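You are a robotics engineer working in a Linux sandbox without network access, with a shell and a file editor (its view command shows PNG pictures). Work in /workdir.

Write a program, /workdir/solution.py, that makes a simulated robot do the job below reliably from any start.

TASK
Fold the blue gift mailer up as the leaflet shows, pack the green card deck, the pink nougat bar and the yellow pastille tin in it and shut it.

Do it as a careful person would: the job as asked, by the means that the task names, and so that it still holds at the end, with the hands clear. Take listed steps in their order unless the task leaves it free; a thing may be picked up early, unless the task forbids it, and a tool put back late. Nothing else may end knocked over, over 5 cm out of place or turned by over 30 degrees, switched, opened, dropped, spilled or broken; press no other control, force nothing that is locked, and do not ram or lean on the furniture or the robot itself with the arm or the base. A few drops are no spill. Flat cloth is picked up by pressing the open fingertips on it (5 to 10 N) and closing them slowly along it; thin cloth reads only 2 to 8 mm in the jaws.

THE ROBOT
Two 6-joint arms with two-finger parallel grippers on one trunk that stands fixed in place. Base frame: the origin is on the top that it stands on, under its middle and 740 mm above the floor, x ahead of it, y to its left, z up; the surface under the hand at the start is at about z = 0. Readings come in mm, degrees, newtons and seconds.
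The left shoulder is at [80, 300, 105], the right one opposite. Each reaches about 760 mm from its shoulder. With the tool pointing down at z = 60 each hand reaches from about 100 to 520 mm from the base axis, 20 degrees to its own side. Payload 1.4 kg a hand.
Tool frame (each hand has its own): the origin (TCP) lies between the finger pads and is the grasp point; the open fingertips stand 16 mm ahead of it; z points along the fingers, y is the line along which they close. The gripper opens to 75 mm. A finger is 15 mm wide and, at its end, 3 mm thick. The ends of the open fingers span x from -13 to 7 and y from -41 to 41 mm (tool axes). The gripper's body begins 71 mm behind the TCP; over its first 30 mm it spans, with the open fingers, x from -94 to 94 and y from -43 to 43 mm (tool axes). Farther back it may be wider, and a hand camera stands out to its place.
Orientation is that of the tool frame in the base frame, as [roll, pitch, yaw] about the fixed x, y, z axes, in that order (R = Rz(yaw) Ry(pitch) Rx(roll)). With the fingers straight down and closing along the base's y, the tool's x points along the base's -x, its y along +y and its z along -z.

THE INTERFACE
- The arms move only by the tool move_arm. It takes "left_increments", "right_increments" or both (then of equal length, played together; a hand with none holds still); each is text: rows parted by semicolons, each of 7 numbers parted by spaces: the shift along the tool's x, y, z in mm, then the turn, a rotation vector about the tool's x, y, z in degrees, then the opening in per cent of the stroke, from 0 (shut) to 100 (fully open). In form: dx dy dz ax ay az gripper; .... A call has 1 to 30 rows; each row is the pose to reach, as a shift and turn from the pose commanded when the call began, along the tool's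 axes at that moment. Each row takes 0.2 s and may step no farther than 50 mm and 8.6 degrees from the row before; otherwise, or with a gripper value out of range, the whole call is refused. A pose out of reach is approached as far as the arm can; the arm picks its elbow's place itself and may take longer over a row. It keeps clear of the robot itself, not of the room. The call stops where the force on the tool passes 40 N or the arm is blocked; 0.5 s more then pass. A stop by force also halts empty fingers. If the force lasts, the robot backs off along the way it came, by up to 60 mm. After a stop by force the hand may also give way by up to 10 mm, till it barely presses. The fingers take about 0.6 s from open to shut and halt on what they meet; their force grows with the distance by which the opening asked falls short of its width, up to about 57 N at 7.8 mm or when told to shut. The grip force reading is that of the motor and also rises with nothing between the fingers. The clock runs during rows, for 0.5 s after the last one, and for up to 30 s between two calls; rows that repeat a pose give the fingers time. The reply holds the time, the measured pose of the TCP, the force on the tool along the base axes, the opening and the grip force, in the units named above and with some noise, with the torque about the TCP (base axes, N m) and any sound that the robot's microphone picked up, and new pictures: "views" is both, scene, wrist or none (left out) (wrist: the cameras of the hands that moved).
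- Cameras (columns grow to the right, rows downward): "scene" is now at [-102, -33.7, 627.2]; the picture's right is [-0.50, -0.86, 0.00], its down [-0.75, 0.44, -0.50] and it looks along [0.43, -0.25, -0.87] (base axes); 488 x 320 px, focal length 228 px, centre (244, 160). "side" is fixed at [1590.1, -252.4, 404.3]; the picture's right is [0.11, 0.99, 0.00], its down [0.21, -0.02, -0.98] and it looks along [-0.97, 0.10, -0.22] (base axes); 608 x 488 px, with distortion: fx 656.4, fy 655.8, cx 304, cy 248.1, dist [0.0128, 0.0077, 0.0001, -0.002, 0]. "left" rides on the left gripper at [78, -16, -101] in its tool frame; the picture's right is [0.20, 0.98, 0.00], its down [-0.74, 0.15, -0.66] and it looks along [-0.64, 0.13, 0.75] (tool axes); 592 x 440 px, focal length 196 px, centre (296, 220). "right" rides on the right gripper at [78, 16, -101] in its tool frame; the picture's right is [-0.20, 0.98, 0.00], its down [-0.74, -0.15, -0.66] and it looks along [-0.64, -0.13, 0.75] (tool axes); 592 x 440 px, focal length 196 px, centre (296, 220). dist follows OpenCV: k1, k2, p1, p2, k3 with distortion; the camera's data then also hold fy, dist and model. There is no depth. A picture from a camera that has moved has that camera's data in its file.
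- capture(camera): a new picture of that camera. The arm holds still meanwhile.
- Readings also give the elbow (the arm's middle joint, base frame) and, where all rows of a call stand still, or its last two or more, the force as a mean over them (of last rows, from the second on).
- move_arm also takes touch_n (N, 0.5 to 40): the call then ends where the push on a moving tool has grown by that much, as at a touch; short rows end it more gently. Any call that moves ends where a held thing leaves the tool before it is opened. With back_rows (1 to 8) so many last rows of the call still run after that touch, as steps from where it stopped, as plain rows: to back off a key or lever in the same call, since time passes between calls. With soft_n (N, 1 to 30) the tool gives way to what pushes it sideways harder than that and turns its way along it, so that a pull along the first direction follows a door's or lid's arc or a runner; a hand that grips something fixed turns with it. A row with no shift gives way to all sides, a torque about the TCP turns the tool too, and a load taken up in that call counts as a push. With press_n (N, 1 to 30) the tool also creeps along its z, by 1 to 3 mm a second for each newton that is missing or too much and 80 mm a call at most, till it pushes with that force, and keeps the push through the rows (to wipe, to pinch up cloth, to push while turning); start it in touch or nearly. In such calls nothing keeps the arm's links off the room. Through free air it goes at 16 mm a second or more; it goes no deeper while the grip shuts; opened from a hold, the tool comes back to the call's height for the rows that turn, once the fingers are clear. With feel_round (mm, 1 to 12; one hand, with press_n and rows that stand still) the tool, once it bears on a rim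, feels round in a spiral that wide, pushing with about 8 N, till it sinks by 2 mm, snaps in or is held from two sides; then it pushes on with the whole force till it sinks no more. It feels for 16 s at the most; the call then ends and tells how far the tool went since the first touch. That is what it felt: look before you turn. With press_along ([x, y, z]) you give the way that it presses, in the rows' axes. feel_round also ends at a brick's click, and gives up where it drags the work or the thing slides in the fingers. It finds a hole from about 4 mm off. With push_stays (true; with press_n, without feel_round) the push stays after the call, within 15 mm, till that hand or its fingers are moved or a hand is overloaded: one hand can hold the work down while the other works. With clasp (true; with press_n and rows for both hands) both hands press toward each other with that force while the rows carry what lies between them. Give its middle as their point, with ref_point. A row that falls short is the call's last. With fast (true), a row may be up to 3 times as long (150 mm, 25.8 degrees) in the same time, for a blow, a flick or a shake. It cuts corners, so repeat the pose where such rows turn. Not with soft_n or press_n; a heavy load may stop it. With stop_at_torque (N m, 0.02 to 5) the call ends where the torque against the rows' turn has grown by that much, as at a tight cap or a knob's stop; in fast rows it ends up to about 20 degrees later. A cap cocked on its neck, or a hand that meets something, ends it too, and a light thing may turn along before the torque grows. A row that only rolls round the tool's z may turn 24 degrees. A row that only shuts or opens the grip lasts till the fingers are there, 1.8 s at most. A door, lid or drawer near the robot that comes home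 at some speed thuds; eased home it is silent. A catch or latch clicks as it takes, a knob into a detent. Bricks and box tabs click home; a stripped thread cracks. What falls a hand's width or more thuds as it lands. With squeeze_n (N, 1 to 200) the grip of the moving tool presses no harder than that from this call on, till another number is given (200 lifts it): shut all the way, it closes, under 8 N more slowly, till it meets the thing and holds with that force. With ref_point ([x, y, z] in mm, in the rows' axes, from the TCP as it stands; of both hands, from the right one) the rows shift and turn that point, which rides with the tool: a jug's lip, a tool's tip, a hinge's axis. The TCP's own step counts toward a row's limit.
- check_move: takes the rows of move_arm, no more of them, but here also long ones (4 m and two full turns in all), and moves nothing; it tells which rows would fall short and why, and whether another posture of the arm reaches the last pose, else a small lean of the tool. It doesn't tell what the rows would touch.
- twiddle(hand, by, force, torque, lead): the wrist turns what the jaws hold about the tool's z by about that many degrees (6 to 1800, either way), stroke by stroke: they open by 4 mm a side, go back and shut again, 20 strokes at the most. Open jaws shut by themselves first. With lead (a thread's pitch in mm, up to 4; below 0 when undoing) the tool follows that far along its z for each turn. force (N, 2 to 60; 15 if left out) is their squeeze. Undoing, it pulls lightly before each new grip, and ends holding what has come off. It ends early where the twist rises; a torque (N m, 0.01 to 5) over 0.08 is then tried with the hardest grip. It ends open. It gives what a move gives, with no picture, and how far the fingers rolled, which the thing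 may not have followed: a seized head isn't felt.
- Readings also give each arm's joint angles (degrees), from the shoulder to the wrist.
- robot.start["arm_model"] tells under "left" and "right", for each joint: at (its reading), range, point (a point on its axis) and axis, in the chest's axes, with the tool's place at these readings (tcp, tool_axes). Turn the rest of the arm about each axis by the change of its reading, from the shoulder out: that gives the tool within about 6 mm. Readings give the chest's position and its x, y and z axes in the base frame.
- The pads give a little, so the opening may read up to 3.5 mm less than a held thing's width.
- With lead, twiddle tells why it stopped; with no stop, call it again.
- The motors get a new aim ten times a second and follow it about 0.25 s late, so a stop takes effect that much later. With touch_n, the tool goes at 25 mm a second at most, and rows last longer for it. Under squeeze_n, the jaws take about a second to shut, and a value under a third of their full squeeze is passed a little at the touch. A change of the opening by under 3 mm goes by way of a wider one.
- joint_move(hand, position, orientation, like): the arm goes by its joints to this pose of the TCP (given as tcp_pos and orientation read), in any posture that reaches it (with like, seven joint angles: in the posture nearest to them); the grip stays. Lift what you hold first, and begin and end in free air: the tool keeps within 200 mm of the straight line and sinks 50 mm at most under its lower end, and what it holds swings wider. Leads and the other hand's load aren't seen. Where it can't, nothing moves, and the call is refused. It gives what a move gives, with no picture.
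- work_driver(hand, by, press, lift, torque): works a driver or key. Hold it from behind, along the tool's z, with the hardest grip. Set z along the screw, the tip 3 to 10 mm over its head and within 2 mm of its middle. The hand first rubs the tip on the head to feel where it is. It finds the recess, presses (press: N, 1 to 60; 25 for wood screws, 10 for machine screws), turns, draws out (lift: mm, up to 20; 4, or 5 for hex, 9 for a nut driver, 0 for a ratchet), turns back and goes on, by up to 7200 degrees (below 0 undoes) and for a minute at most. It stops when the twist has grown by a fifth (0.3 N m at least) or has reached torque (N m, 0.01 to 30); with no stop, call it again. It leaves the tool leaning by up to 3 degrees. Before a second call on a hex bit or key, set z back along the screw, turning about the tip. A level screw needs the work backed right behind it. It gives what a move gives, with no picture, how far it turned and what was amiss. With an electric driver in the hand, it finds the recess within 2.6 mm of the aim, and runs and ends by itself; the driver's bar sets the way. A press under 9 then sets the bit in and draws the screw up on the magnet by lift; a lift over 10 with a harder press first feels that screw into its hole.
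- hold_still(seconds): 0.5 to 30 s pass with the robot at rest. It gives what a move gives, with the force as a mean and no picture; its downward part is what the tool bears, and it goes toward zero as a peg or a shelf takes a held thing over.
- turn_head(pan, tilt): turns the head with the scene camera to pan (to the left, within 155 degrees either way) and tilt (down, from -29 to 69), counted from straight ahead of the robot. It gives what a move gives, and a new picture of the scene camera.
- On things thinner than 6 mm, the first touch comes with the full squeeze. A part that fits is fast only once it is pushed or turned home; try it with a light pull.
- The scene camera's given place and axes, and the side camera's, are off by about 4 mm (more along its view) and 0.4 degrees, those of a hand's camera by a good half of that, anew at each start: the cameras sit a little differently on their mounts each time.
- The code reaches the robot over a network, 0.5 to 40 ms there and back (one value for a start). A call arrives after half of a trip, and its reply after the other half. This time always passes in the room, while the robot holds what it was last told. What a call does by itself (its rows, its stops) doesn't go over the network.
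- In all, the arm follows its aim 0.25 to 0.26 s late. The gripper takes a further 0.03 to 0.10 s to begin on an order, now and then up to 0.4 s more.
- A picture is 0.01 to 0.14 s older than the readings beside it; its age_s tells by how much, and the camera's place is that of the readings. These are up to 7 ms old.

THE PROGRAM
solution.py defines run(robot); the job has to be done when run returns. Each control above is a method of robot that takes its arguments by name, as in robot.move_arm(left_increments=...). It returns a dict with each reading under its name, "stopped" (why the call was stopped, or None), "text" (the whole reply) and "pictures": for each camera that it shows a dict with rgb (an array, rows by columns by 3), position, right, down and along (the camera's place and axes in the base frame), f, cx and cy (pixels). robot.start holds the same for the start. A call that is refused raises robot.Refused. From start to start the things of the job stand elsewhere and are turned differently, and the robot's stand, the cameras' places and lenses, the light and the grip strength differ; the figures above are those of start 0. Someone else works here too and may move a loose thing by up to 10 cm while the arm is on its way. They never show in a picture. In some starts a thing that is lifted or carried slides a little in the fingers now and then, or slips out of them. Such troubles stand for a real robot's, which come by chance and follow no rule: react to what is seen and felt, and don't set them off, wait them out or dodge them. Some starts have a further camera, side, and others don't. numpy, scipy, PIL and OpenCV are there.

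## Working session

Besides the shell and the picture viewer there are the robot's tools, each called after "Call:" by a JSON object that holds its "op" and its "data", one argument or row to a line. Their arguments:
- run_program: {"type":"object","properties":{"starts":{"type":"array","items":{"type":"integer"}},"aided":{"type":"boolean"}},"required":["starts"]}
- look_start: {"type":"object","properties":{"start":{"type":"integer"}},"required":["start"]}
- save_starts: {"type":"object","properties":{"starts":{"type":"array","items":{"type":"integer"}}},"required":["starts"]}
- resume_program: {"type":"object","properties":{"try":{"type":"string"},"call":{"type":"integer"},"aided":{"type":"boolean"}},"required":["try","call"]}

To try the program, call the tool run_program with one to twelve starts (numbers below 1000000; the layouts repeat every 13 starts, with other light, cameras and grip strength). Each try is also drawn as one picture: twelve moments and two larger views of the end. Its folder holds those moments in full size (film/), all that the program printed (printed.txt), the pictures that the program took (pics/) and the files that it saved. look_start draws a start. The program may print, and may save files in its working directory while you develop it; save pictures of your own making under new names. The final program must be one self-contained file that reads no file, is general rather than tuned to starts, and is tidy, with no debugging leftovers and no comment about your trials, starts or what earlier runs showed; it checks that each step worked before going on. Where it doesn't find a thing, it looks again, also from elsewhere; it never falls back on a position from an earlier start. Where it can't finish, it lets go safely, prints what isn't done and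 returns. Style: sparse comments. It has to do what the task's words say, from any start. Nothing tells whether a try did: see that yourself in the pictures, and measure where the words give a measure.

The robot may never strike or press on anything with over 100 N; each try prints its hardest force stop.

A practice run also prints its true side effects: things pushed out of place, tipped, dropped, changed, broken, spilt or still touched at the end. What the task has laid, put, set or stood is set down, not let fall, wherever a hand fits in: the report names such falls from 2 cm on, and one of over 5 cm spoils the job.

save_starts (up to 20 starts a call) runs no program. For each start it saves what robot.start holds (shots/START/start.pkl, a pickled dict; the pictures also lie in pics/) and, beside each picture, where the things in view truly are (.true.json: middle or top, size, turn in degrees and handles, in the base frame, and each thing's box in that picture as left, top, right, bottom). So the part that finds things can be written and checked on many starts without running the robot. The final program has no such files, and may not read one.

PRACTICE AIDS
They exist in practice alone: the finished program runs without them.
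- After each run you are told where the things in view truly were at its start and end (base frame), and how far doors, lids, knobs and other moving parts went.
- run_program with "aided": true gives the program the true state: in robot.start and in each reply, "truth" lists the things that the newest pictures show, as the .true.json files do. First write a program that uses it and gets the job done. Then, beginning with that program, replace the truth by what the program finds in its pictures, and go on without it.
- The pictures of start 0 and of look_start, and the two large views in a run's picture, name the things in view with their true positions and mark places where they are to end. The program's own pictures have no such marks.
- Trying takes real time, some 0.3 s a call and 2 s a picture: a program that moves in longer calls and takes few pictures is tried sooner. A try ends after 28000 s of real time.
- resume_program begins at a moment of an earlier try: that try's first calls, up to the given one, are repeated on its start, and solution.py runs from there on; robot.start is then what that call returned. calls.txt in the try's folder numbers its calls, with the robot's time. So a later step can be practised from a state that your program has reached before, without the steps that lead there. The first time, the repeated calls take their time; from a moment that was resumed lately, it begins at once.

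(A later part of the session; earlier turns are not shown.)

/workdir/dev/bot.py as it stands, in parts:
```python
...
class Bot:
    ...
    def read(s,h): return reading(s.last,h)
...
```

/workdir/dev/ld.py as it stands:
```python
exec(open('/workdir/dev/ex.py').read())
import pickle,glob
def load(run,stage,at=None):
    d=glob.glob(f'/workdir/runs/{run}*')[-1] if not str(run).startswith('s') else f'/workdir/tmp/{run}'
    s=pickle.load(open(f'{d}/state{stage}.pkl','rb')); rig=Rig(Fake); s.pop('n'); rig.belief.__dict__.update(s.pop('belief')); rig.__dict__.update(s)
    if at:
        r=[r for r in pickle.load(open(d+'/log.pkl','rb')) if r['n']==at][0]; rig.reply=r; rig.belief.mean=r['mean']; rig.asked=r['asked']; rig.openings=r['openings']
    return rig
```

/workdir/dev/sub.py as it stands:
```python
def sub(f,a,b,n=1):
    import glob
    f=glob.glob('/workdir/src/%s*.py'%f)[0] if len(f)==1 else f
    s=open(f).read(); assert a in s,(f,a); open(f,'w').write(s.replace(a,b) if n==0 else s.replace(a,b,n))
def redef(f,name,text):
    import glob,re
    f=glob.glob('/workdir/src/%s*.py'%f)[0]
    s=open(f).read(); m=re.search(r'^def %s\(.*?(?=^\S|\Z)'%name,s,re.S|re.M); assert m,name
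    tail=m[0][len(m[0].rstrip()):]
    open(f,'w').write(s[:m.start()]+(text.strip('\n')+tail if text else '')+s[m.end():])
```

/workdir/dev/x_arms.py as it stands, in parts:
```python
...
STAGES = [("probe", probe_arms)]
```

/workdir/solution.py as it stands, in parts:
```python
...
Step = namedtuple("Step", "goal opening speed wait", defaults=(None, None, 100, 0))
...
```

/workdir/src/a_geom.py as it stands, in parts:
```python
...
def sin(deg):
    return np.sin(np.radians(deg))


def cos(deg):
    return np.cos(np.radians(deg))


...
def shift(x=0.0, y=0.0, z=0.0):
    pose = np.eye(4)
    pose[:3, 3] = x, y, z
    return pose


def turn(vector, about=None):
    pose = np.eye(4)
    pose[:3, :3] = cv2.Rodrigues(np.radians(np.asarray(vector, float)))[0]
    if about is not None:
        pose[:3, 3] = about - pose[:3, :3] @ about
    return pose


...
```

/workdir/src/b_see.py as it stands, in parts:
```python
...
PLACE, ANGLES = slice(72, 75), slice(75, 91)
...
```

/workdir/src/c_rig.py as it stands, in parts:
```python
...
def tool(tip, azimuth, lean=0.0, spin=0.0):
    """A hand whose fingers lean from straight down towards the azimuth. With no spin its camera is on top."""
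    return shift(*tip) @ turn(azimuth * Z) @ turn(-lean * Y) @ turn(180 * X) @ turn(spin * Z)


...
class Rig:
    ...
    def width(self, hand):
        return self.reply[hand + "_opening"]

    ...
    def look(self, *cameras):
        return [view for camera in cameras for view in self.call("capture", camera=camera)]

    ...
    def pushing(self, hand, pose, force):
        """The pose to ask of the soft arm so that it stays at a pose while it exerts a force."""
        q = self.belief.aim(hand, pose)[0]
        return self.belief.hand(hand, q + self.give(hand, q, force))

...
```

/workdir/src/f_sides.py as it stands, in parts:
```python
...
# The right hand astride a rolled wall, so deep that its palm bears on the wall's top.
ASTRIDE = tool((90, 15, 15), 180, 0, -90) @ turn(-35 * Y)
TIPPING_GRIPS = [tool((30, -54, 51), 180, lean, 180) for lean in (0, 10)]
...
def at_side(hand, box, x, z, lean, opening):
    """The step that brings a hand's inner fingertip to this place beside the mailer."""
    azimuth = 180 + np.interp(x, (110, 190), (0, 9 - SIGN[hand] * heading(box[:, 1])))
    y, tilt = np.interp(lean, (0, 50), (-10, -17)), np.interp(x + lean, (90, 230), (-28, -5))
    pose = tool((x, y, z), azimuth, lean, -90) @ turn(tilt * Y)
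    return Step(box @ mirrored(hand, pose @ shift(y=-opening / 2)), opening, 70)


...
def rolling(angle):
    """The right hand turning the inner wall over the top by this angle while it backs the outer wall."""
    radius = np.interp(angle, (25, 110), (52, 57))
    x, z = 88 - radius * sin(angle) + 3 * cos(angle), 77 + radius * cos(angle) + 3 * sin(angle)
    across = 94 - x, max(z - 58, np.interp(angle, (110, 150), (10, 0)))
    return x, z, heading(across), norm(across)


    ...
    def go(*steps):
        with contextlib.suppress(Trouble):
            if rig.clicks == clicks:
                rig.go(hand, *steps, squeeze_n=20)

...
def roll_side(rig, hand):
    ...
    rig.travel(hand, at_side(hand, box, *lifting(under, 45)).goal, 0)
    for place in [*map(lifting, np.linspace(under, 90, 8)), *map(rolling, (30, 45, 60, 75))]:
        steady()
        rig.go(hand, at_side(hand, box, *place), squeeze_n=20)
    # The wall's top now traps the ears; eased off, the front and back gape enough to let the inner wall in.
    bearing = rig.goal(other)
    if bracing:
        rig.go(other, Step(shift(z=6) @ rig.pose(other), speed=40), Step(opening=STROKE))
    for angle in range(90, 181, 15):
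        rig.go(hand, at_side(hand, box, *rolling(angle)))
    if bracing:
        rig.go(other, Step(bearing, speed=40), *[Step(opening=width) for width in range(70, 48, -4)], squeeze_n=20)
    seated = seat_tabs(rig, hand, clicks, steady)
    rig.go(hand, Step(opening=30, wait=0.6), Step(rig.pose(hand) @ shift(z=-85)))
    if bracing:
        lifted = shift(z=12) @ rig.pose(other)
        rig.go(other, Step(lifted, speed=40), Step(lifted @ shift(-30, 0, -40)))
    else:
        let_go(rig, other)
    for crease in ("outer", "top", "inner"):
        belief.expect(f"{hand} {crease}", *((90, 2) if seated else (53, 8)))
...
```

```bash
cd /workdir && cat > tmp/e.py <<'E'
exec(open('/workdir/dev/sub.py').read())
sub('f','np.interp(lean, (0, 50), (-10, -17)), np.interp(x + lean, (90, 230), (-28, -5))','np.interp(lean, (5, 45), (4, -17)), np.interp(x + lean, (90, 230), (-36, -5))')
sub('f','tool((90, 15, 15), 180, 0, -90) @ turn(-35 * Y)','tool((90, 4, 15), 180, 0, -90) @ turn(-36 * Y)')
s=open('/workdir/src/f_sides.py').read()
a=s.index('    for angle in range(90, 181, 15):'); b=s.index('    seated = seat_tabs')
s=s[:a]+'''    rig.go(hand, *[at_side(hand, box, *rolling(angle)) for angle in (90, 105, 118)])
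    if bracing:
        rig.go(other, Step(rig.pushing(other, bearing, -4 * Z), speed=40),
               *[Step(opening=width) for width in range(70, 44, -4)], squeeze_n=20)
    rig.go(hand, *[at_side(hand, box, *rolling(angle)) for angle in range(135, 181, 15)])
'''+s[b:]
open('/workdir/src/f_sides.py','w').write(s)
E
python tmp/e.py && ./rs 3 7 7 moves=1 && ./so 3 7 70 130 | grep -v hits | tail -32|cut -c1-120;  ./mk 7 7 058_start3 moves=1
```

```text
failed
 m 233 t385 r d[-1 -3 1] F[-2 -10 6] o9.0 | 262 58 2 -91 0 lfe84 rt63 ri117
 m 234 t386 r d[0 0 1] F[0 -2 3] o14.3 | 263 58 2 -91 0 rt55 ri120
 m 235 t386 r d[0 -1 -1] F[3 0 -1] o14.4 | 263 57 5 -91 2 lo2 rt57 ri118
 m 236 t387 r d[-1 -1 1] F[-3 -2 4] o14.0 | 262 57 2 -92 0 lo0 rt59
 m 237 t388 r d[5 2 5] F[0 -4 12] o14.1 | 262 57 2 -92 0 ri116
 m 238 t389 r d[10 8 8] F[3 0 10] o14.0 | 262 59 2 -92 0 rt61 ri114
 m 239 t390 r d[15 14 11] F[4 2 13] o14.1 | 262 61 2 -92 1
 m 240 t391 r d[18 18 13] F[4 2 17] o14.2 | 262 62 4 -92 3
 m 241 t393 r d[18 13 13] F[2 0 18] o8.7 | 262 60 4 -92 3 ri119
 m 242 t393 r d[16 16 11] F[3 2 15] o13.9 | 261 60 5 -92 4 lfe87 ri115
 m 243 t395 r d[16 14 10] F[4 3 15] o8.7 | 260 60 5 -91 4 ri119
 m 244 t396 r d[15 17 10] F[2 5 15] o13.9 | 260 62 5 -92 4 ri115
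 m 245 t397 r d[-3 4 -2] F[-1 3 -1] o14.0 | 264 62 11 -90 6 lfe90 lbe82 lo3
 m 246 t398 r d[-3 2 -1] F[-2 -1 1] o13.9 | 263 62 7 -91 4 lfe88 lo1
 m 247 t399 r d[-1 7 1] F[-1 2 -3] o13.8 | 261 62 5 -92 3 lfe87
 m 248 t400 r d[4 11 4] F[-1 1 7] o13.8 | 260 62 4 -92 3
 m 249 t401 r d[9 15 7] F[3 3 6] o13.8 | 260 63 4 -92 3
 m 250 t402 r d[14 21 10] F[3 3 11] o13.8 | 259 64 4 -92 2 lfe85
 m 251 t403 r d[20 26 14] F[4 5 20] o14.2 | 259 65 4 -92 2
 m 252 t404 r d[25 29 16] F[4 3 24] o14.2 | 259 64 3 -93 2
 m 253 t405 r d[25 20 16] F[5 -2 26] o8.7 | 257 58 3 -92 2 lfe87 ri118
 m 254 t406 r d[23 23 16] F[3 -1 30] o13.8 | 256 60 3 -93 2 rt64 ri113
 m 255 t408 r d[22 22 16] F[1 7 29] o9.2 | 256 59 3 -93 2 lfe90
 m 256 t409 r d[19 26 15] F[3 1 27] o14.3 | 255 61 4 -93 2 lfe92 rt68 ri109
 < seat_tabs False
 m 257 t411 r d[0 -2 -1] F[0 -1 0] o30.1 | 234 50 2 -106 0 B75 lfe78 rbe87 ro82 rt40 ri70
 m 258 t413 l d[0 0 0] F[0 0 1] o46.0 | 235 53 2 -106 0 F77 lfe92 ro79 ri68
 fit 261 slr 0.28 box [243.8 43.5 -93.1] t0 l[-10. 6.3 0.9] r[-15. -30.5 0.3] F 72/77 B 75/74 lfe 98/92 lbe 86/82 rfe 92
 fit 261 slr 0.82 box [232.3 51.1 -106. ] t0 l[0.9 0.3 1.1] r[-0.4 2.1 0.3] F 76/77 B 74/74 lfe 98/92 lbe 85/82 rfe 92/9
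FAILED ['run:66', '<lambda>:12', 'roll_side:270'] Trouble('the right wall did not click in')
end t413.5 {'Lfin-front': 25, 'Rhous-front': 11, 'Rhous-right top': 30, 'Rfin-right inner': 5, 'Rheel-front': 10, 'Rfin-
items ([423.4, 389.7, 8.1], -0.3, 0) ([229.0, -412.0, 8.0], 85.0, 0) ([36.9, -469.6, 8.0], 0.0, 0)
resume at call 218
```

Call:
{"op": "resume_program", "data": {
  "try": "058_start3",
  "call": 218,
  "aided": true
}}

```text
start 3: the program ran to its end; ended at 504 s after 61 calls; force stops 0; side effects: gift box right inner is still touched; picture: runs/064_start3/film.png
truly, at the start (base frame, mm): blue gift mailer middle [184.0, 52.0, 2.0], turned -112.0 degrees; green card deck middle [422.0, 190.0, 8.0], turned 55.0 degrees; blue gift mailer inside top [188.0, 50.0, 3.0], turned -112.0 degrees; pink nougat bar middle [229.0, -412.0, 8.0], turned 85.0 degrees; yellow pastille tin middle [254.0, -214.0, 8.0], turned 125.0 degrees; mailer leaflet middle [428.0, -342.0, 133.0], turned -94.0 degrees; blue gift mailer left inner wall middle [262.0, 246.0, 2.0], turned to 0.0 degrees (shut 90.0, open 0.0); blue gift mailer left wall top middle [248.0, 209.0, 2.0], turned to 0.0 degrees (shut 90.0, open 0.0); blue gift mailer right lid wing middle [309.0, -116.0, 2.0], turned to 0.0 degrees (shut 90.0, open 0.0); blue gift mailer left back ear middle [309.0, 124.0, 2.0], turned to 0.0 degrees (shut 90.0, open 0.0); blue gift mailer left outer wall middle [233.0, 172.0, 2.0], turned to -0.0 degrees (shut 90.0, open 0.0); blue gift mailer left lid wing middle [391.0, 86.0, 2.0], turned to 0.0 degrees (shut 90.0, open 0.0); blue gift mailer right back ear middle [224.0, -87.0, 2.0], turned to 0.0 degrees (shut 90.0, open 0.0); blue gift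 mailer right inner wall middle [106.0, -142.0, 2.0], turned to 0.0 degrees (shut 90.0, open 0.0); blue gift mailer right wall top middle [121.0, -106.0, 2.0], turned to 0.0 degrees (shut 90.0, open 0.0); blue gift mailer left front ear middle [144.0, 191.0, 2.0], turned to -0.0 degrees (shut 90.0, open 0.0)
truly, at the end (base frame, mm): blue gift mailer middle [246.0, 84.0, 2.0], turned -108.0 degrees; green card deck middle [424.0, 365.0, 8.0], turned 120.0 degrees; blue gift mailer inside top [249.0, 83.0, 3.0], turned -108.0 degrees; pink nougat bar middle [229.0, -412.0, 8.0], turned 85.0 degrees; yellow pastille tin middle [73.0, -467.0, 8.0], turned 0.0 degrees; blue gift mailer right wall top middle [215.0, -10.0, 77.0], turned to 43.6 degrees (shut 90.0, open 0.0); blue gift mailer right inner wall middle [226.0, 23.0, 64.0], turned to 77.6 degrees (shut 90.0, open 0.0); blue gift mailer right front ear middle [182.0, 9.0, 41.0], turned to 87.8 degrees (shut 90.0, open 0.0); blue gift mailer right outer wall middle [216.0, -8.0, 38.0], turned to 84.0 degrees (shut 90.0, open 0.0); blue gift mailer left front ear middle [239.0, 188.0, 41.0], turned to 73.4 degrees (shut 90.0, open 0.0); blue gift mailer right back ear middle [254.0, -14.0, 41.0], turned to 87.8 degrees (shut 90.0, open 0.0); blue gift mailer left back ear middle [310.0, 161.0, 41.0], turned to 83.6 degrees (shut 90.0, open 0.0); blue gift mailer left lid wing middle [355.0, 164.0, 124.0], turned to -1.3 degrees (shut 90.0, open 0.0); blue gift mailer front wall middle [187.0, 103.0, 37.0], turned to 78.4 degrees (shut 90.0, open 0.0); blue gift mailer right lid wing middle [288.0, -44.0, 124.0], turned to 0.7 degrees (shut 90.0, open 0.0); blue gift mailer left outer wall middle [285.0, 208.0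, 2.0], turned to 0.2 degrees (shut 90.0, open 0.0)
truly, parts that move: blue gift mailer left inner wall turns from 90 (shut) to 0 (open) degrees: 0 at the start, 0 to 0 on the way, 0 at the end; blue gift mailer left wall top turns from 90 (shut) to 0 (open) degrees: 0 at the start, -0.1 to 0 on the way, -0 at the end; blue gift mailer right lid wing turns from 90 (shut) to 0 (open) degrees: 0 at the start, 0 to 0.8 on the way, 0.7 at the end; blue gift mailer left back ear turns from 90 (shut) to 0 (open) degrees: 0 at the start, 0 to 85 on the way, 83.6 at the end; blue gift mailer left outer wall turns from 90 (shut) to 0 (open) degrees: -0 at the start, -0 to 7.3 on the way, 0.2 at the end; blue gift mailer left lid wing turns from 90 (shut) to 0 (open) degrees: 0 at the start, -1.5 to 0 on the way, -1.3 at the end; blue gift mailer right back ear turns from 90 (shut) to 0 (open) degrees: 0 at the start, 0 to 91.2 on the way, 87.8 at the end; blue gift mailer right inner wall turns from 90 (shut) to 0 (open) degrees: 0 at the start, 0 to 114.5 on the way, 77.6 at the end
failed
```

```bash
cd /workdir && cut -c1-170 runs/064*/out.txt | awk 'NR>14 && NR<=55'
```

```text
 m 231 t436 r d[ 0 -2 -1] F[ 0 -3  0] o70.4 | 262 83 2 -94 0 rt51
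 m 232 t437 r d[-1 -2 -1] F[-1 -3  1] o70.2 | 262 83 2 -94 0 rt65
 m 233 t440 l d[0 0 0] F[0 0 0] o74.8 | 263 87 2 -94 0 F80 B81 lfe92 ri10
 m 234 t442 r d[3 5 2] F[0 2 1] o60.9 | 274 92 2 -93 0 rt69 ri50
 m 235 t446 l d[  1 -15  20] F[ 1 -4 13] o47.3 | 272 89 2 -94 1 lfe79 rt71
 m 236 t449 r d[1 6 0] F[1 3 1] o31.0 | 272 88 2 -95 0 lfe77 rfe89 rt76 ri93
 > seat_tabs right 0  call 236 t449
  m 237 t452 r d[ 1  5 -1] F[0 1 0] o8.8 | 271 88 2 -95 0 lfe73 rt69 ri111
  m 238 t453 r d[ 0  4 -1] F[1 2 1] o13.9 | 271 88 2 -95 0 rt67
  m 239 t454 r d[0 3 0] F[-1 -2  0] o13.9 | 271 88 2 -95 0
  m 240 t455 r d[1 2 2] F[-1  0  1] o13.9 | 271 88 2 -95 0 ri109
  m 241 t456 r d[3 4 2] F[0 0 1] o13.9 | 271 88 2 -95 0
  m 242 t457 r d[4 4 3] F[0 1 5] o13.9 | 271 88 2 -96 0
  m 243 t458 r d[7 6 5] F[ 1 -2  7] o13.9 | 271 88 2 -96 0
  m 244 t459 r d[11  7  8] F[ 0 -1 10] o13.9 | 271 88 2 -96 0
  m 245 t461 r d[10  5  7] F[ 1 -2 10] o9.0 | 271 88 2 -96 0 lfe72 ri112
  m 246 t462 r d[10  8  8] F[ 2  0 11] o14.3 | 271 88 2 -96 0 ri110
  m 247 t464 r d[9 6 7] F[ 1  0 11] o8.8 | 271 88 2 -96 0 ri113
  m 248 t465 r d[9 8 7] F[ 1  1 10] o13.9 | 271 88 2 -96 0 rt65 ri111
  m 249 t466 r d[-1  3 -1] F[ 0 -2  0] o14.1 | 271 88 2 -95 1
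  m 250 t467 r d[0 3 1] F[0 1 2] o13.9 | 271 88 2 -95 0
  m 251 t468 r d[2 4 2] F[ 0 -1  0] o13.9 | 271 88 2 -96 0 lfe70
  m 252 t469 r d[5 5 4] F[1 3 6] o13.9 | 271 88 2 -96 0
  m 253 t470 r d[8 6 6] F[0 1 5] o13.9 | 271 88 2 -96 0
  m 254 t471 r d[10  7  7] F[ 1 -2 10] o14.1 | 271 88 2 -96 0
  m 255 t472 r d[13  8 10] F[ 2  1 14] o13.9 | 270 88 2 -96 0
  m 256 t472 r d[17  9 12] F[ 2 -1 20] o14.1 | 270 88 2 -96 1 rt67 ri109
  m 257 t475 r d[17  8 12] F[ 2 -4 20] o8.8 | 270 88 2 -96 1 ri112
  m 258 t476 r d[16 10 12] F[ 1 -1 19] o14.1 | 270 88 2 -96 1 ri110
  m 259 t477 r d[16  8 12] F[ 2 -1 22] o8.8 | 270 88 2 -96 1 ri113
  m 260 t483 r d[15 10 12] F[ 2 -1 19] o14.1 | 270 88 2 -96 1 ri110
  m 261 t484 r d[-2  4 -2] F[0 2 0] o14.1 | 272 89 3 -95 1 rt64
  m 262 t485 r d[-1  3  0] F[0 1 2] o14.1 | 272 89 3 -95 1
  m 263 t486 r d[2 4 2] F[0 1 1] o14.1 | 271 88 2 -95 0
  m 264 t487 r d[4 5 3] F[-2 -2  4] o14.1 | 271 88 2 -96 0 lfe68
  m 265 t488 r d[7 7 5] F[0 0 7] o14.1 | 271 88 2 -96 0
  m 266 t489 r d[10  8  8] F[ 1 -2  7] o14.1 | 271 88 2 -96 0
  m 267 t490 r d[14  9 10] F[ 1  0 15] o14.1 | 271 88 2 -96 0
  m 268 t491 r d[18  9 13] F[ 4  0 20] o14.1 | 271 88 2 -96 0
  m 269 t492 r d[21  9 14] F[ 3  0 22] o14.1 | 271 88 2 -96 1 rt67
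  m 270 t493 r d[24 10 16] F[ 4  0 25] o14.1 | 270 88 2 -96 1
```

```bash
cd /workdir && cat > dev/tab.py <<'E'
"""tab run n0 n1 [side]"""
import sys,pickle,glob,numpy as np
run,n0,n1=sys.argv[1:4]; h=(sys.argv[4:] or ['right'])[0]; T={}; last=None
for r in pickle.load(open(glob.glob(f'/workdir/runs/{run}*')[-1]+'/log.pkl','rb')):
    for t in r.get('truth') or []: T[t['name'].replace('blue gift mailer ','')]=t.get('now')
    try: a=np.radians(np.cumsum([T[h+' outer wall'],T[h+' wall top'],T[h+' inner wall']]))
    except KeyError: continue
    L=np.array([73.4,6.6,73.5]); x,z=93+L@np.cos(a),1.5+L@np.sin(a)
    if int(n0)<=r['n']<=int(n1) and z<12: print(r['n'],'o%.1f g%.0f Fz%.0f'%(r[h+'_opening'],r[h+'_grip_force'],r[h+'_contact_force'][2]),'tab %.1f %.1f'%(x,z),'ro',T[h+' outer wall'],'rt',T[h+' wall top'],'F',T.get('front wall'),'B',T.get('back wall'),'e',T.get(h+' front ear'),T.get(h+' back ear'),r.get('sound') or '')
E
for r in 055 056 057; do echo $r; python dev/tab.py $r 0 999 | tail -22; done
```

```text
055
236 o8.8 g25 Fz2 tab 86.8 3.7 ro 90.0 rt 69.4 F 82.7 B 91.1 e 89.5 None 
237 o8.8 g25 Fz2 tab 86.8 3.7 ro 90.0 rt 69.4 F 82.7 B 91.1 e 89.5 None 
238 o13.0 g0 Fz-1 tab 85.0 3.8 ro 89.9 rt 69.1 F 81.5 B 91.1 e 89.5 None 
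239 o8.8 g21 Fz1 tab 86.8 3.7 ro 90.0 rt 69.4 F 81.6 B 91.1 e 89.5 None 
240 o8.8 g20 Fz5 tab 86.9 3.7 ro 90.0 rt 69.6 F 81.6 B 91.1 e 89.5 None 
241 o8.8 g21 Fz12 tab 86.8 3.7 ro 90.0 rt 69.6 F 81.6 B 91.1 e 89.5 None 
242 o8.8 g20 Fz21 tab 86.9 3.7 ro 90.0 rt 70.0 F 81.6 B 91.1 e 89.5 None 
243 o13.0 g1 Fz-1 tab 84.1 3.8 ro 89.9 rt 69.3 F 81.6 B 91.1 e 89.5 None 
244 o8.8 g38 Fz-0 tab 86.9 3.7 ro 90.0 rt 69.7 F 81.6 B 91.1 e 89.5 None 
245 o8.6 g36 Fz1 tab 86.9 3.6 ro 90.0 rt 70.3 F 81.6 B 91.1 e 89.5 None 
246 o8.6 g37 Fz11 tab 86.9 3.6 ro 90.0 rt 70.4 F 81.6 B 91.1 e 89.5 None 
247 o8.6 g37 Fz20 tab 86.9 3.6 ro 90.0 rt 70.4 F 81.6 B 91.1 e 89.5 None 
248 o8.6 g36 Fz2 tab 86.9 3.6 ro 90.0 rt 70.5 F 81.6 B 91.1 e 89.5 None 
249 o11.7 g0 Fz-1 tab 85.7 3.6 ro 89.9 rt 70.8 F 81.6 B 91.1 e 89.5 None 
250 o12.8 g0 Fz-0 tab 85.4 3.8 ro 89.9 rt 69.2 F 81.6 B 91.1 e 89.6 None 
251 o13.6 g0 Fz-0 tab 85.4 3.8 ro 89.9 rt 69.2 F 81.6 B 91.1 e 89.6 None 
252 o14.7 g0 Fz0 tab 85.4 3.8 ro 89.9 rt 69.2 F 81.6 B 91.1 e 89.6 None 
253 o15.6 g1 Fz0 tab 85.4 3.8 ro 89.9 rt 69.2 F 81.6 B 91.1 e 89.6 None 
254 o17.6 g0 Fz-0 tab 85.4 3.8 ro 89.9 rt 69.2 F 81.6 B 91.1 e 89.6 None 
255 o17.6 g0 Fz-0 tab 85.4 3.8 ro 89.9 rt 69.2 F 81.6 B 91.1 e 89.6 None 
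256 o17.6 g0 Fz-0 tab 85.4 3.8 ro 89.9 rt 69.2 F 81.6 B 91.1 e 89.6 None 
257 o17.6 g0 Fz-0 tab 85.3 3.8 ro 89.9 rt 69.2 F 81.6 B 91.1 e 89.6 None 
056
236 o8.8 g24 Fz2 tab 86.8 3.7 ro 90.0 rt 69.4 F 82.7 B 91.1 e 89.5 None 
237 o13.2 g1 Fz0 tab 81.6 3.9 ro 89.7 rt 69.9 F 81.4 B 91.0 e 89.5 None 
057
240 o13.9 g0 Fz0 tab 84.5 3.8 ro 89.9 rt 69.4 F 81.4 B 90.8 e 89.5 None 
241 o10.6 g4 Fz-1 tab 85.0 3.8 ro 89.9 rt 69.2 F 81.5 B 90.8 e 89.5 None 
242 o10.3 g4 Fz4 tab 85.2 3.8 ro 89.9 rt 69.3 F 81.5 B 90.8 e 89.5 None 
243 o14.3 g0 Fz0 tab 85.2 3.8 ro 89.9 rt 69.3 F 81.5 B 90.8 e 89.5 None 
244 o9.5 g4 Fz-2 tab 86.9 3.7 ro 90.0 rt 69.7 F 81.5 B 90.7 e 89.6 None 
245 o9.2 g3 Fz4 tab 86.9 3.5 ro 89.9 rt 71.6 F 81.5 B 90.5 e 89.5 None 
246 o14.3 g0 Fz-0 tab 85.6 3.5 ro 89.9 rt 71.4 F 81.6 B 90.5 e 89.5 None 
247 o9.2 g4 Fz-2 tab 86.9 3.5 ro 89.9 rt 71.8 F 81.7 B 90.5 e 89.5 None 
248 o9.2 g4 Fz5 tab 86.8 3.4 ro 89.9 rt 72.9 F 81.8 B 90.1 e 89.5 None 
249 o14.3 g0 Fz-1 tab 85.7 3.3 ro 89.9 rt 73.1 F 81.8 B 90.0 e 89.5 None 
250 o14.3 g0 Fz-1 tab 85.7 3.3 ro 89.8 rt 73.3 F 81.8 B 90.0 e 89.7 None 
251 o8.8 g22 Fz0 tab 86.9 3.2 ro 90.0 rt 74.0 F 81.9 B 89.7 e 89.5 None 
252 o8.8 g24 Fz9 tab 86.9 3.2 ro 90.0 rt 74.0 F 81.9 B 89.7 e 89.6 None 
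253 o8.8 g23 Fz13 tab 86.9 3.2 ro 90.1 rt 74.1 F 81.9 B 89.7 e 89.6 None 
254 o8.8 g23 Fz18 tab 86.9 3.1 ro 90.1 rt 74.9 F 81.9 B 89.7 e 89.7 None 
255 o8.8 g23 Fz22 tab 86.8 2.9 ro 90.2 rt 76.7 F 82.0 B 89.7 e 89.7 None 
256 o8.8 g23 Fz23 tab 86.8 2.7 ro 90.2 rt 78.3 F 82.1 B 89.7 e 89.7 None 
257 o9.0 g24 Fz24 tab 86.9 2.6 ro 90.2 rt 79.7 F 82.3 B 89.7 e 89.8 None 
258 o20.2 g2 Fz17 tab 85.7 2.4 ro 90.3 rt 80.6 F 82.5 B 89.7 e 90.1 None 
259 o20.2 g2 Fz17 tab 85.7 2.4 ro 90.3 rt 80.6 F 82.5 B 89.7 e 90.1 None 
260 o20.2 g2 Fz17 tab 85.7 2.4 ro 90.3 rt 80.6 F 82.5 B 89.7 e 90.1 90.0 
261 o20.2 g2 Fz17 tab 85.7 2.4 ro 90.3 rt 80.6 F 82.5 B 89.7 e 90.1 90.0 
```

```bash
cd /workdir && python dev/tab.py 063 240 253; python dev/tab.py 063 274 279;  python dev/tab.py 064 253 260; python dev/rel.py 063 275 276 right base;  python dev/rel.py 064 257 257 right base; python dev/rel.py 057 256 258 right base
```

```text
240 o12.8 g8 Fz-0 tab 82.1 3.9 ro 89.9 rt 69.5 F 79.9 B 81.5 e 90.3 89.5 
241 o9.2 g3 Fz1 tab 86.8 4.2 ro 90.1 rt 65.1 F 80.5 B 81.0 e 89.7 89.7 
242 o8.6 g35 Fz3 tab 86.9 4.2 ro 90.1 rt 65.1 F 80.6 B 81.0 e 89.6 89.6 
243 o13.6 g0 Fz1 tab 82.9 4.5 ro 90.0 rt 62.7 F 80.6 B 80.8 e 89.5 89.5 
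244 o13.6 g1 Fz0 tab 82.2 4.7 ro 90.0 rt 61.7 F 80.8 B 80.6 e 89.5 89.5 
245 o13.6 g0 Fz2 tab 82.3 4.6 ro 90.0 rt 62.3 F 80.8 B 80.6 e 89.5 89.5 
246 o13.6 g1 Fz4 tab 82.7 4.6 ro 90.0 rt 62.6 F 80.9 B 80.6 e 89.5 89.5 
247 o13.6 g0 Fz7 tab 83.0 4.5 ro 89.9 rt 63.4 F 80.9 B 80.6 e 89.5 89.5 
248 o13.6 g1 Fz9 tab 82.9 4.4 ro 89.9 rt 64.5 F 80.9 B 80.7 e 89.5 89.5 
249 o13.6 g1 Fz12 tab 83.0 4.3 ro 89.9 rt 65.1 F 81.0 B 80.8 e 89.5 89.5 
250 o9.0 g28 Fz12 tab 86.8 4.1 ro 90.0 rt 66.1 F 81.0 B 80.9 e 89.6 89.6 
251 o14.1 g0 Fz13 tab 82.3 4.2 ro 90.0 rt 66.3 F 81.1 B 81.0 e 89.5 89.5 
252 o9.2 g16 Fz10 tab 86.8 4.0 ro 90.0 rt 67.1 F 81.2 B 81.1 e 89.5 89.5 
253 o14.3 g0 Fz10 tab 82.6 4.1 ro 89.9 rt 66.9 F 81.2 B 81.1 e 89.5 89.5 
274 o14.1 g0 Fz20 tab 82.5 4.1 ro 89.8 rt 67.7 F 81.5 B 81.1 e 89.5 89.5 
275 o14.3 g0 Fz22 tab 82.5 4.0 ro 89.7 rt 68.3 F 81.5 B 81.2 e 89.5 89.5 
276 o9.2 g28 Fz24 tab 86.8 3.8 ro 89.9 rt 69.1 F 81.5 B 81.3 e 89.5 89.5 
277 o14.1 g0 Fz22 tab 86.1 3.9 ro 89.9 rt 68.2 F 81.4 B 81.3 e 89.5 89.5 
278 o9.2 g26 Fz23 tab 86.9 3.8 ro 90.0 rt 68.5 F 81.4 B 81.4 e 89.5 89.5 
279 o13.9 g0 Fz22 tab 86.5 3.9 ro 89.9 rt 68.2 F 81.4 B 81.4 e 89.5 89.5 
253 o13.9 g0 Fz5 tab 82.4 4.3 ro 89.8 rt 65.5 F 81.0 B 80.9 e 89.5 89.5 
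254 o14.1 g0 Fz10 tab 82.7 4.2 ro 89.8 rt 66.4 F 81.0 B 81.0 e 89.5 89.5 
255 o13.9 g0 Fz14 tab 82.5 4.2 ro 89.8 rt 66.5 F 81.0 B 81.0 e 89.5 89.5 
256 o14.1 g0 Fz20 tab 82.2 4.2 ro 89.8 rt 66.9 F 81.0 B 81.0 e 89.5 89.5 
257 o8.8 g35 Fz20 tab 86.9 3.9 ro 90.0 rt 67.8 F 81.1 B 81.2 e 89.5 89.5 
258 o14.1 g0 Fz19 tab 82.2 4.2 ro 90.0 rt 66.4 F 81.1 B 81.2 e 89.5 89.5 
259 o8.8 g37 Fz22 tab 86.9 4.0 ro 90.0 rt 66.9 F 81.0 B 81.2 e 89.5 89.5 
260 o14.1 g0 Fz19 tab 82.2 4.2 ro 89.9 rt 66.1 F 81.0 B 81.1 e 89.5 89.5 
275 0 tip [ 88.9 -17.9   1.8] goal [ 99.1 -41.  -12.8] dq [-0.1 -1.1 -0.8 -3.2  4.7 -0.5] F [-1.   4.  22.4]
      l0-lbe -2 [-128.  116.] l2-lfe -5 [-119. -123.] r0-table -1 r0-B 3 [ 74. -25.] r0-rt 2 [173.   8.] r0-ri -1 [244. -15.] r1-F 1 [  70. -120.] r1-rt 2 [173.   8.] r1-ri 2 [173.   8.] r2-table -1 r2-B 1 [ 93. -26.] r2-rfe 3 [  99. -102.] r2-ro 0 [144. -43.] r2-rt 2 [166.  -8.] r3-F 2 [  90. -124.] r3-rfe 2 [  90. -122.] r3-ro -0 [164. -54.] r3-rt -0 [166. -48.] r4-F -3 [  88. -127.] r4-rfe -4 [  92. -124.] r4-ro -2 [166. -52.] r4-rt -2 [173. -48.] r4-ri -2 [173. -48.]
276 0 tip [ 90.6 -17.3   2.1] goal [ 99.1 -41.  -12.8] dq [-0.3 -1.1 -0.9 -3.   4.6 -1.7] F [ 0.1  0.2 23.8]
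      l0-lbe -2 [-128.  116.] l2-lfe -5 [-119. -123.] r0-table -0 r0-rfe 3 [138. -59.] r0-rt -1 [173.   3.] r0-ri -1 [215.  -5.] r1-F 1 [  70. -120.] r1-rfe 3 [ 138. -109.] r1-rt -1 [173.   3.] r1-ri -1 [173.   3.] r2-table -0 r2-B 1 [ 93. -21.] r2-rfe 2 [  99. -102.] r2-ro -1 [140. -43.] r2-rt 1 [166.  -3.] r3-F 1 [  90. -119.] r3-rfe 1 [  90. -122.] r3-ro -1 [164. -54.] r3-rt -1 [166. -48.] r4-F -2 [  88. -127.] r4-rfe -3 [  92. -124.] r4-ro -2 [166. -52.] r4-rt -2 [173. -48.] r4-ri -2 [173. -48.]
257 0 tip [ 87.  -14.5   5.1] goal [ 96.4 -30.2  -7. ] dq [-0.1 -1.1 -0.4 -2.3  3.6  0.3] F [ 4.3  2.6 19.5]
      l2-F 4 [ -90. -119.] l2-lfe -4 [-104. -124.] r0-table 3 r0-rfe 3 [  99. -102.] r0-rt 2 [173.  -8.] r0-ri 0 [201. -50.] r1-F 1 [  66. -120.] r1-rfe 2 [  90. -122.] r1-rt 0 [173. -48.] r1-ri -0 [175. -51.] r2-table 2 r2-B 1 [ 93. -21.] r2-rfe -1 [140. -69.] r2-ro -3 [122.  -7.] r2-rt -3 [166.  -3.] r2-ri 3 [222.  -2.] r3-F 3 [  90. -119.] r3-rfe 1 [ 133. -113.] r3-ro -2 [166. -10.] r3-rt -2 [166. -13.] r3-ri 3 [173.   3.] r4-F -2 [  52. -127.] r4-rfe -2 [  92. -124.] r4-ro -1 [166. -52.] r4-rt -1 [169. -51.] r4-ri -1 [173. -48.]
256 0 tip [86.8 13.1 20.4] goal [80.9 14.  10. ] dq [ 0.1 -1.7 -0.2  2.1  0.7 -0.5] F [ 1.  -7.4 23. ]
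      l0-lbe -2 [-119.  123.] l2-lfe -4 [-115. -124.] r0-rt 3 [173.  -8.] r0-ri 2 [187. -29.] r1-rt 2 [173. -38.] r1-ri 2 [173. -38.] r2-rfe -1 [ 138. -109.] r2-ro -4 [166.  21.] r2-rt -4 [166.  18.] r2-ri 3 [173.  28.] r3-rfe -1 [ 133. -113.] r3-rw 4 [115. 185.] r3-ro -3 [166. -10.] r3-rt -3 [166. -13.] r3-ri 3 [173.   3.] r4-rt 3 [172. -39.] r4-ri 3 [173. -38.]
257 0 tip [87.1 13.7 16.6] goal [80.9 14.   7. ] dq [ 0.1 -1.5 -0.3  2.2  0.9 -0.5] F [ 1.4 -7.7 23.7]
      l0-lbe -2 [-119.  123.] l2-lfe -4 [-115. -124.] r0-rt 3 [173.  -3.] r0-ri 2 [201. -20.] r1-rt 3 [173. -38.] r1-ri 2 [188. -31.] r2-rfe -1 [ 138. -109.] r2-ro -4 [166.  21.] r2-rt -4 [166.  18.] r2-ri 3 [173.  28.] r3-rfe -0 [ 133. -113.] r3-rw 4 [102. 180.] r3-ro -3 [166.  -5.] r3-rt -3 [166.  -8.] r3-ri 3 [173.   8.] r4-rfe 1 [ 115. -124.] r4-ro 2 [166. -36.] r4-rt -0 [172. -39.] r4-ri -0 [173. -38.]
258 0 tip [86.4 12.8 14.3] goal [80.9 14.   7. ] dq [ 0.1 -1.3 -0.1  1.8  0.5 -0.6] F [ 2.3 -2.8 17.3]
      l0-lbe -2 [-119.  123.] l2-lfe -4 [-115. -124.] r2-ro 1 [166.  26.] r2-rt 1 [166.  23.] r3-rw 4 [115. 178.] r3-ro 2 [166.   5.] r3-rt 2 [166.   3.] r4-rfe -0 [ 115. -124.] r4-ro 1 [166. -41.] r4-rt -2 [172. -39.] r4-ri -1 [173. -38.]
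```

```bash
cd /workdir && cat > dev/x_p.py <<'E'


def exp(rig):
    hand='right'; B=rig.belief; B.mean[PLACE]=(270.3,92.3,-94.1)
    lifted = shift(z=12) @ rig.pose('left')
    rig.go('left', Step(lifted, speed=40), Step(lifted @ shift(-30, 0, -40)))
    pose = B.box @ shift((inv(B.box) @ rig.pose(hand))[0, 3] - 90, 11) @ ASTRIDE
    rig.go(hand,Step(shift(z=5)@pose,speed=40))
    for depth in range(0,20,3):
        rig.go(hand,Step(rig.pushing(hand,shift(z=-depth)@pose,-6*Z),speed=40))
        if rig.force(hand)[2]>6: break
    rig.look('left','right')
    for force in (10,16,22,27,32,36):
        rig.go(hand,Step(opening=0,wait=1),squeeze_n=20); w=rig.width(hand)
        pose[2,3]=rig.pose(hand)[2,3]
        rig.go(hand,Step(rig.pushing(hand,pose,-force*Z),speed=40))
        rig.go(hand,Step(opening=w+4,wait=.4))
        if rig.clicks: break
    rig.look('left','right')
STAGES[7]=('exp',exp)
E
cp runs/058_start3/state7.pkl runs/064_start3/; ./mk 7 7 064_start3 at=238 x=dev/x_p.py moves=1; tail -45 runs/064_start3/calls.txt | head -5 | cut -c1-100
```

```text
resume at call 238
235 446.5 s move_arm
236 448.6 s move_arm
237 452.1 s move_arm
238 453.2 s move_arm
239 453.9 s move_arm
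```

Call:
{"op": "resume_program", "data": {
  "try": "064_start3",
  "call": 238,
  "aided": true
}}

```text
start 3: the program ran to its end; ended at 477 s after 20 calls; force stops 1, the hardest at 46 N; side effects: gift box right side is still touched; gift box right inner is still touched; gift box right front ear is still touched; gift box right roll is still touched; picture: runs/065_start3/film.png
truly, at the start (base frame, mm): blue gift mailer middle [184.0, 52.0, 2.0], turned -112.0 degrees; green card deck middle [422.0, 190.0, 8.0], turned 55.0 degrees; blue gift mailer inside top [188.0, 50.0, 3.0], turned -112.0 degrees; pink nougat bar middle [229.0, -412.0, 8.0], turned 85.0 degrees; yellow pastille tin middle [254.0, -214.0, 8.0], turned 125.0 degrees; mailer leaflet middle [428.0, -342.0, 133.0], turned -94.0 degrees; blue gift mailer left inner wall middle [262.0, 246.0, 2.0], turned to 0.0 degrees (shut 90.0, open 0.0); blue gift mailer left wall top middle [248.0, 209.0, 2.0], turned to 0.0 degrees (shut 90.0, open 0.0); blue gift mailer right lid wing middle [309.0, -116.0, 2.0], turned to 0.0 degrees (shut 90.0, open 0.0); blue gift mailer left back ear middle [309.0, 124.0, 2.0], turned to 0.0 degrees (shut 90.0, open 0.0); blue gift mailer left outer wall middle [233.0, 172.0, 2.0], turned to -0.0 degrees (shut 90.0, open 0.0); blue gift mailer left lid wing middle [391.0, 86.0, 2.0], turned to 0.0 degrees (shut 90.0, open 0.0); blue gift mailer right back ear middle [224.0, -87.0, 2.0], turned to 0.0 degrees (shut 90.0, open 0.0); blue gift mailer right inner wall middle [106.0, -142.0, 2.0], turned to 0.0 degrees (shut 90.0, open 0.0); blue gift mailer right wall top middle [121.0, -106.0, 2.0], turned to 0.0 degrees (shut 90.0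, open 0.0); blue gift mailer left front ear middle [144.0, 191.0, 2.0], turned to -0.0 degrees (shut 90.0, open 0.0)
truly, at the end (base frame, mm): blue gift mailer middle [285.0, 84.0, 2.0], turned -92.0 degrees; green card deck middle [424.0, 365.0, 8.0], turned 120.0 degrees; blue gift mailer inside top [289.0, 84.0, 4.0], turned -92.0 degrees; pink nougat bar middle [229.0, -412.0, 8.0], turned 85.0 degrees; yellow pastille tin middle [73.0, -467.0, 8.0], turned 0.0 degrees; blue gift mailer right front ear middle [245.0, -5.0, 40.0], turned to 89.5 degrees (shut 90.0, open 0.0); blue gift mailer right outer wall middle [281.0, -9.0, 39.0], turned to 90.0 degrees (shut 90.0, open 0.0); blue gift mailer right inner wall middle [281.0, -3.0, 42.0], turned to 109.9 degrees (shut 90.0, open 0.0); blue gift mailer right back ear middle [316.0, -8.0, 41.0], turned to 89.5 degrees (shut 90.0, open 0.0); blue gift mailer left front ear middle [252.0, 182.0, 40.0], turned to 73.7 degrees (shut 90.0, open 0.0); blue gift mailer front wall middle [225.0, 86.0, 37.0], turned to 81.5 degrees (shut 90.0, open 0.0); blue gift mailer left lid wing middle [360.0, 190.0, 127.0], turned to -1.3 degrees (shut 90.0, open 0.0); blue gift mailer left back ear middle [323.0, 175.0, 41.0], turned to 83.6 degrees (shut 90.0, open 0.0); blue gift mailer back wall middle [344.0, 82.0, 40.0], turned to 81.6 degrees (shut 90.0, open 0.0); blue gift mailer left outer wall middle [290.0, 214.0, 2.0], turned to -0.2 degrees (shut 90.0, open 0.0); blue gift mailer right lid wing middle [351.0, -28.0, 127.0], turned to 0.7 degrees (shut 90.0, open 0.0)
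truly, parts that move: blue gift mailer left inner wall turns from 90 (shut) to 0 (open) degrees: 0 at the start, 0 to 0 on the way, 0 at the end; blue gift mailer left wall top turns from 90 (shut) to 0 (open) degrees: 0 at the start, -0.1 to 0 on the way, -0.1 at the end; blue gift mailer right lid wing turns from 90 (shut) to 0 (open) degrees: 0 at the start, 0 to 0.7 on the way, 0.7 at the end; blue gift mailer left back ear turns from 90 (shut) to 0 (open) degrees: 0 at the start, 0 to 84.9 on the way, 83.6 at the end; blue gift mailer left outer wall turns from 90 (shut) to 0 (open) degrees: -0 at the start, -0.7 to 0.7 on the way, -0.2 at the end; blue gift mailer left lid wing turns from 90 (shut) to 0 (open) degrees: 0 at the start, -1.5 to 0 on the way, -1.3 at the end; blue gift mailer right back ear turns from 90 (shut) to 0 (open) degrees: 0 at the start, 0 to 91.2 on the way, 89.5 at the end; blue gift mailer right inner wall turns from 90 (shut) to 0 (open) degrees: 0 at the start, 0 to 112.6 on the way, 109.9 at the end
failed
```

```bash
cd /workdir && cut -c1-130 runs/065*/out.txt | head -12;  python dev/tab.py 065 0 999
```

```text
== 7 exp
m 239 t456 l d[0 0 0] F[ 0 -1 -1] o46.0 | 270 84 2 -95 0 F81 B81 lfe74 lbe84 rfe90 rbe90 ro90 rt66 ri110
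m 240 t457 r d[-1 -1 -1] F[ 0 -1 -1] o13.9 | 281 83 2 -91 0
m 241 t458 r d[ 2 -1  2] F[0 0 3] o13.9 | 281 82 2 -92 0
m 242 t458 r d[ 2 -1  4] F[-2 -2  9] o13.9 | 281 82 2 -92 0
m 245 t460 r d[ 2 -2  5] F[-2 -3  7] o8.6 | 283 83 2 -93 0 ri112
m 246 t461 r d[ 6 -1  7] F[-1  1 14] o8.6 | 283 83 2 -93 0
m 247 t462 r d[6 0 7] F[-1  0 11] o12.8 | 283 83 2 -93 0 ri110
m 248 t464 r d[ 6 -1  7] F[-2 -1 11] o8.8 | 283 84 2 -93 0 rt68 ri112
m 249 t465 r d[11  1 11] F[ 0 -1 20] o8.8 | 283 84 2 -93 0
m 250 t466 r d[11  3 11] F[-1  0 20] o13.0 | 283 83 3 -93 1 ri108
m 251 t468 r d[11  1 11] F[-1 -2 19] o8.8 | 283 84 2 -93 0 ri111
239 o13.9 g0 Fz1 tab 81.5 4.3 ro 89.8 rt 66.0 F 81.0 B 81.1 e 89.5 89.5 
240 o13.9 g0 Fz-1 tab 82.1 4.3 ro 89.8 rt 66.2 F 81.0 B 81.1 e 89.5 89.5 
241 o13.9 g1 Fz3 tab 82.5 4.2 ro 89.8 rt 66.2 F 81.0 B 81.1 e 89.5 89.5 
242 o13.9 g1 Fz9 tab 82.3 4.2 ro 89.8 rt 66.6 F 81.1 B 81.1 e 89.5 89.5 
243 o13.9 g1 Fz9 tab 82.3 4.2 ro 89.8 rt 66.6 F 81.1 B 81.1 e 89.5 89.5 
244 o13.9 g1 Fz9 tab 82.3 4.2 ro 89.8 rt 66.6 F 81.1 B 81.1 e 89.5 89.5 
245 o8.6 g36 Fz7 tab 86.9 3.9 ro 90.0 rt 67.5 F 81.2 B 81.2 e 89.5 89.5 
246 o8.6 g37 Fz14 tab 86.9 3.9 ro 90.0 rt 67.4 F 81.2 B 81.2 e 89.5 89.5 
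247 o12.8 g0 Fz11 tab 83.3 4.1 ro 90.0 rt 67.1 F 81.2 B 81.2 e 89.5 89.5 
248 o8.8 g24 Fz11 tab 86.8 3.9 ro 90.0 rt 67.7 F 81.3 B 81.3 e 89.5 89.5 
249 o8.8 g24 Fz20 tab 86.9 3.9 ro 90.0 rt 67.8 F 81.3 B 81.3 e 89.5 89.5 
250 o13.0 g1 Fz20 tab 83.2 3.9 ro 90.0 rt 69.0 F 81.4 B 81.4 e 89.5 89.5 
251 o8.8 g26 Fz19 tab 86.8 3.7 ro 90.0 rt 69.2 F 81.4 B 81.4 e 89.5 89.5 
252 o8.8 g26 Fz24 tab 86.8 3.7 ro 90.0 rt 69.3 F 81.5 B 81.5 e 89.5 89.5 
253 o12.8 g1 Fz24 tab 85.5 3.7 ro 90.0 rt 69.3 F 81.5 B 81.5 e 89.5 89.5 
254 o8.8 g21 Fz23 tab 86.8 3.7 ro 90.0 rt 69.4 F 81.5 B 81.5 e 89.5 89.5 
255 o8.8 g22 Fz26 tab 86.9 3.7 ro 90.0 rt 69.6 F 81.5 B 81.5 e 89.5 89.5 
256 o13.0 g0 Fz27 tab 85.8 3.7 ro 90.0 rt 70.1 F 81.5 B 81.6 e 89.5 89.5 
257 o8.8 g25 Fz28 tab 86.8 3.7 ro 90.0 rt 70.0 F 81.5 B 81.6 e 89.5 89.5 
258 o8.8 g25 Fz15 tab 86.9 3.6 ro 90.0 rt 70.2 F 81.5 B 81.6 e 89.5 89.5 
```

```bash
cd /workdir && cat > dev/x_p.py <<'E'


def exp(rig):
    hand='right'; B=rig.belief
    pose = rig.pose(hand)
    for force in (18,21,24,27,30,33):
        pose[2,3]=rig.pose(hand)[2,3]
        rig.go(hand,Step(rig.pushing(hand,pose,-force*Z),speed=20))
        rig.go(hand,Step(opening=0,wait=1),squeeze_n=20); w=rig.width(hand)
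        rig.go(hand,Step(opening=w+4,wait=.4))
        if rig.clicks: break
    rig.go(hand,Step(rig.pose(hand),opening=30),Step(rig.pose(hand)@shift(z=-15),wait=1))
    rig.look('left','right')
STAGES[7]=('exp',exp)
E
ls runs/057_start3/*.pkl runs/05[0-6]*/state*; cp -n runs/058_start3/state7.pkl runs/057_start3/; ./mk 7 7 057_start3 at=259 x=dev/x_p.py moves=1
```

```text
runs/051_start3/state6.pkl
runs/052_start3/state7.pkl
runs/052_start3/state8.pkl
runs/053_start3/state7.pkl
runs/054_start3/state8.pkl
runs/055_start3/state8.pkl
runs/057_start3/log.pkl
runs/057_start3/state8.pkl
resume at call 259
```

Call:
{"op": "resume_program", "data": {
  "try": "057_start3",
  "call": 259,
  "aided": true
}}

```text
start 3: the program ran to its end; ended at 507 s after 16 calls; force stops 1, the hardest at 42 N; side effects: gift box right side is still touched; gift box right roll is still touched; picture: runs/066_start3/film.png
truly, at the start (base frame, mm): blue gift mailer middle [184.0, 52.0, 2.0], turned -112.0 degrees; green card deck middle [422.0, 190.0, 8.0], turned 55.0 degrees; blue gift mailer inside top [188.0, 50.0, 3.0], turned -112.0 degrees; pink nougat bar middle [229.0, -412.0, 8.0], turned 85.0 degrees; yellow pastille tin middle [254.0, -214.0, 8.0], turned 125.0 degrees; mailer leaflet middle [428.0, -342.0, 133.0], turned -94.0 degrees; blue gift mailer left inner wall middle [262.0, 246.0, 2.0], turned to 0.0 degrees (shut 90.0, open 0.0); blue gift mailer left wall top middle [248.0, 209.0, 2.0], turned to 0.0 degrees (shut 90.0, open 0.0); blue gift mailer right lid wing middle [309.0, -116.0, 2.0], turned to 0.0 degrees (shut 90.0, open 0.0); blue gift mailer left back ear middle [309.0, 124.0, 2.0], turned to 0.0 degrees (shut 90.0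, open 0.0); blue gift mailer left outer wall middle [233.0, 172.0, 2.0], turned to -0.0 degrees (shut 90.0, open 0.0); blue gift mailer left lid wing middle [391.0, 86.0, 2.0], turned to 0.0 degrees (shut 90.0, open 0.0); blue gift mailer right back ear middle [224.0, -87.0, 2.0], turned to 0.0 degrees (shut 90.0, open 0.0); blue gift mailer right inner wall middle [106.0, -142.0, 2.0], turned to 0.0 degrees (shut 90.0, open 0.0); blue gift mailer right wall top middle [121.0, -106.0, 2.0], turned to 0.0 degrees (shut 90.0, open 0.0); blue gift mailer left front ear middle [144.0, 191.0, 2.0], turned to -0.0 degrees (shut 90.0, open 0.0)
truly, at the end (base frame, mm): blue gift mailer middle [264.0, 83.0, 2.0], turned -94.0 degrees; green card deck middle [424.0, 365.0, 8.0], turned 120.0 degrees; blue gift mailer inside top [268.0, 83.0, 3.0], turned -94.0 degrees; pink nougat bar middle [229.0, -412.0, 8.0], turned 85.0 degrees; yellow pastille tin middle [73.0, -467.0, 8.0], turned 0.0 degrees; blue gift mailer right inner wall middle [258.0, -3.0, 39.0], turned to 89.9 degrees (shut 90.0, open 0.0); blue gift mailer right outer wall middle [257.0, -10.0, 38.0], turned to 89.9 degrees (shut 90.0, open 0.0); blue gift mailer right front ear middle [223.0, -4.0, 39.0], turned to 90.0 degrees (shut 90.0, open 0.0); blue gift mailer left front ear middle [236.0, 183.0, 39.0], turned to 73.5 degrees (shut 90.0, open 0.0); blue gift mailer right wall top middle [257.0, -6.0, 75.0], turned to 89.6 degrees (shut 90.0, open 0.0); blue gift mailer left back ear middle [302.0, 178.0, 37.0], turned to 73.4 degrees (shut 90.0, open 0.0); blue gift mailer left lid wing middle [328.0, 188.0, 126.0], turned to -0.4 degrees (shut 90.0, open 0.0); blue gift mailer left outer wall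 middle [274.0, 213.0, 2.0], turned to 0.0 degrees (shut 90.0, open 0.0); blue gift mailer front wall middle [206.0, 88.0, 38.0], turned to 83.8 degrees (shut 90.0, open 0.0); blue gift mailer back wall middle [318.0, 79.0, 38.0], turned to 89.4 degrees (shut 90.0, open 0.0); blue gift mailer left wall top middle [277.0, 253.0, 2.0], turned to -0.0 degrees (shut 90.0, open 0.0)
truly, parts that move: blue gift mailer left inner wall turns from 90 (shut) to 0 (open) degrees: 0 at the start, 0 to 0 on the way, 0 at the end; blue gift mailer left wall top turns from 90 (shut) to 0 (open) degrees: 0 at the start, 0 to 0 on the way, -0 at the end; blue gift mailer right lid wing turns from 90 (shut) to 0 (open) degrees: 0 at the start, 0 to 0.7 on the way, 0.7 at the end; blue gift mailer left back ear turns from 90 (shut) to 0 (open) degrees: 0 at the start, 0 to 74.7 on the way, 73.4 at the end; blue gift mailer left outer wall turns from 90 (shut) to 0 (open) degrees: -0 at the start, -0 to 1.5 on the way, 0 at the end; blue gift mailer left lid wing turns from 90 (shut) to 0 (open) degrees: 0 at the start, -0.5 to 0 on the way, -0.4 at the end; blue gift mailer right back ear turns from 90 (shut) to 0 (open) degrees: 0 at the start, 0 to 0 on the way, 0 at the end; blue gift mailer right inner wall turns from 90 (shut) to 0 (open) degrees: 0 at the start, 0 to 110.6 on the way, 89.9 at the end
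failed
```

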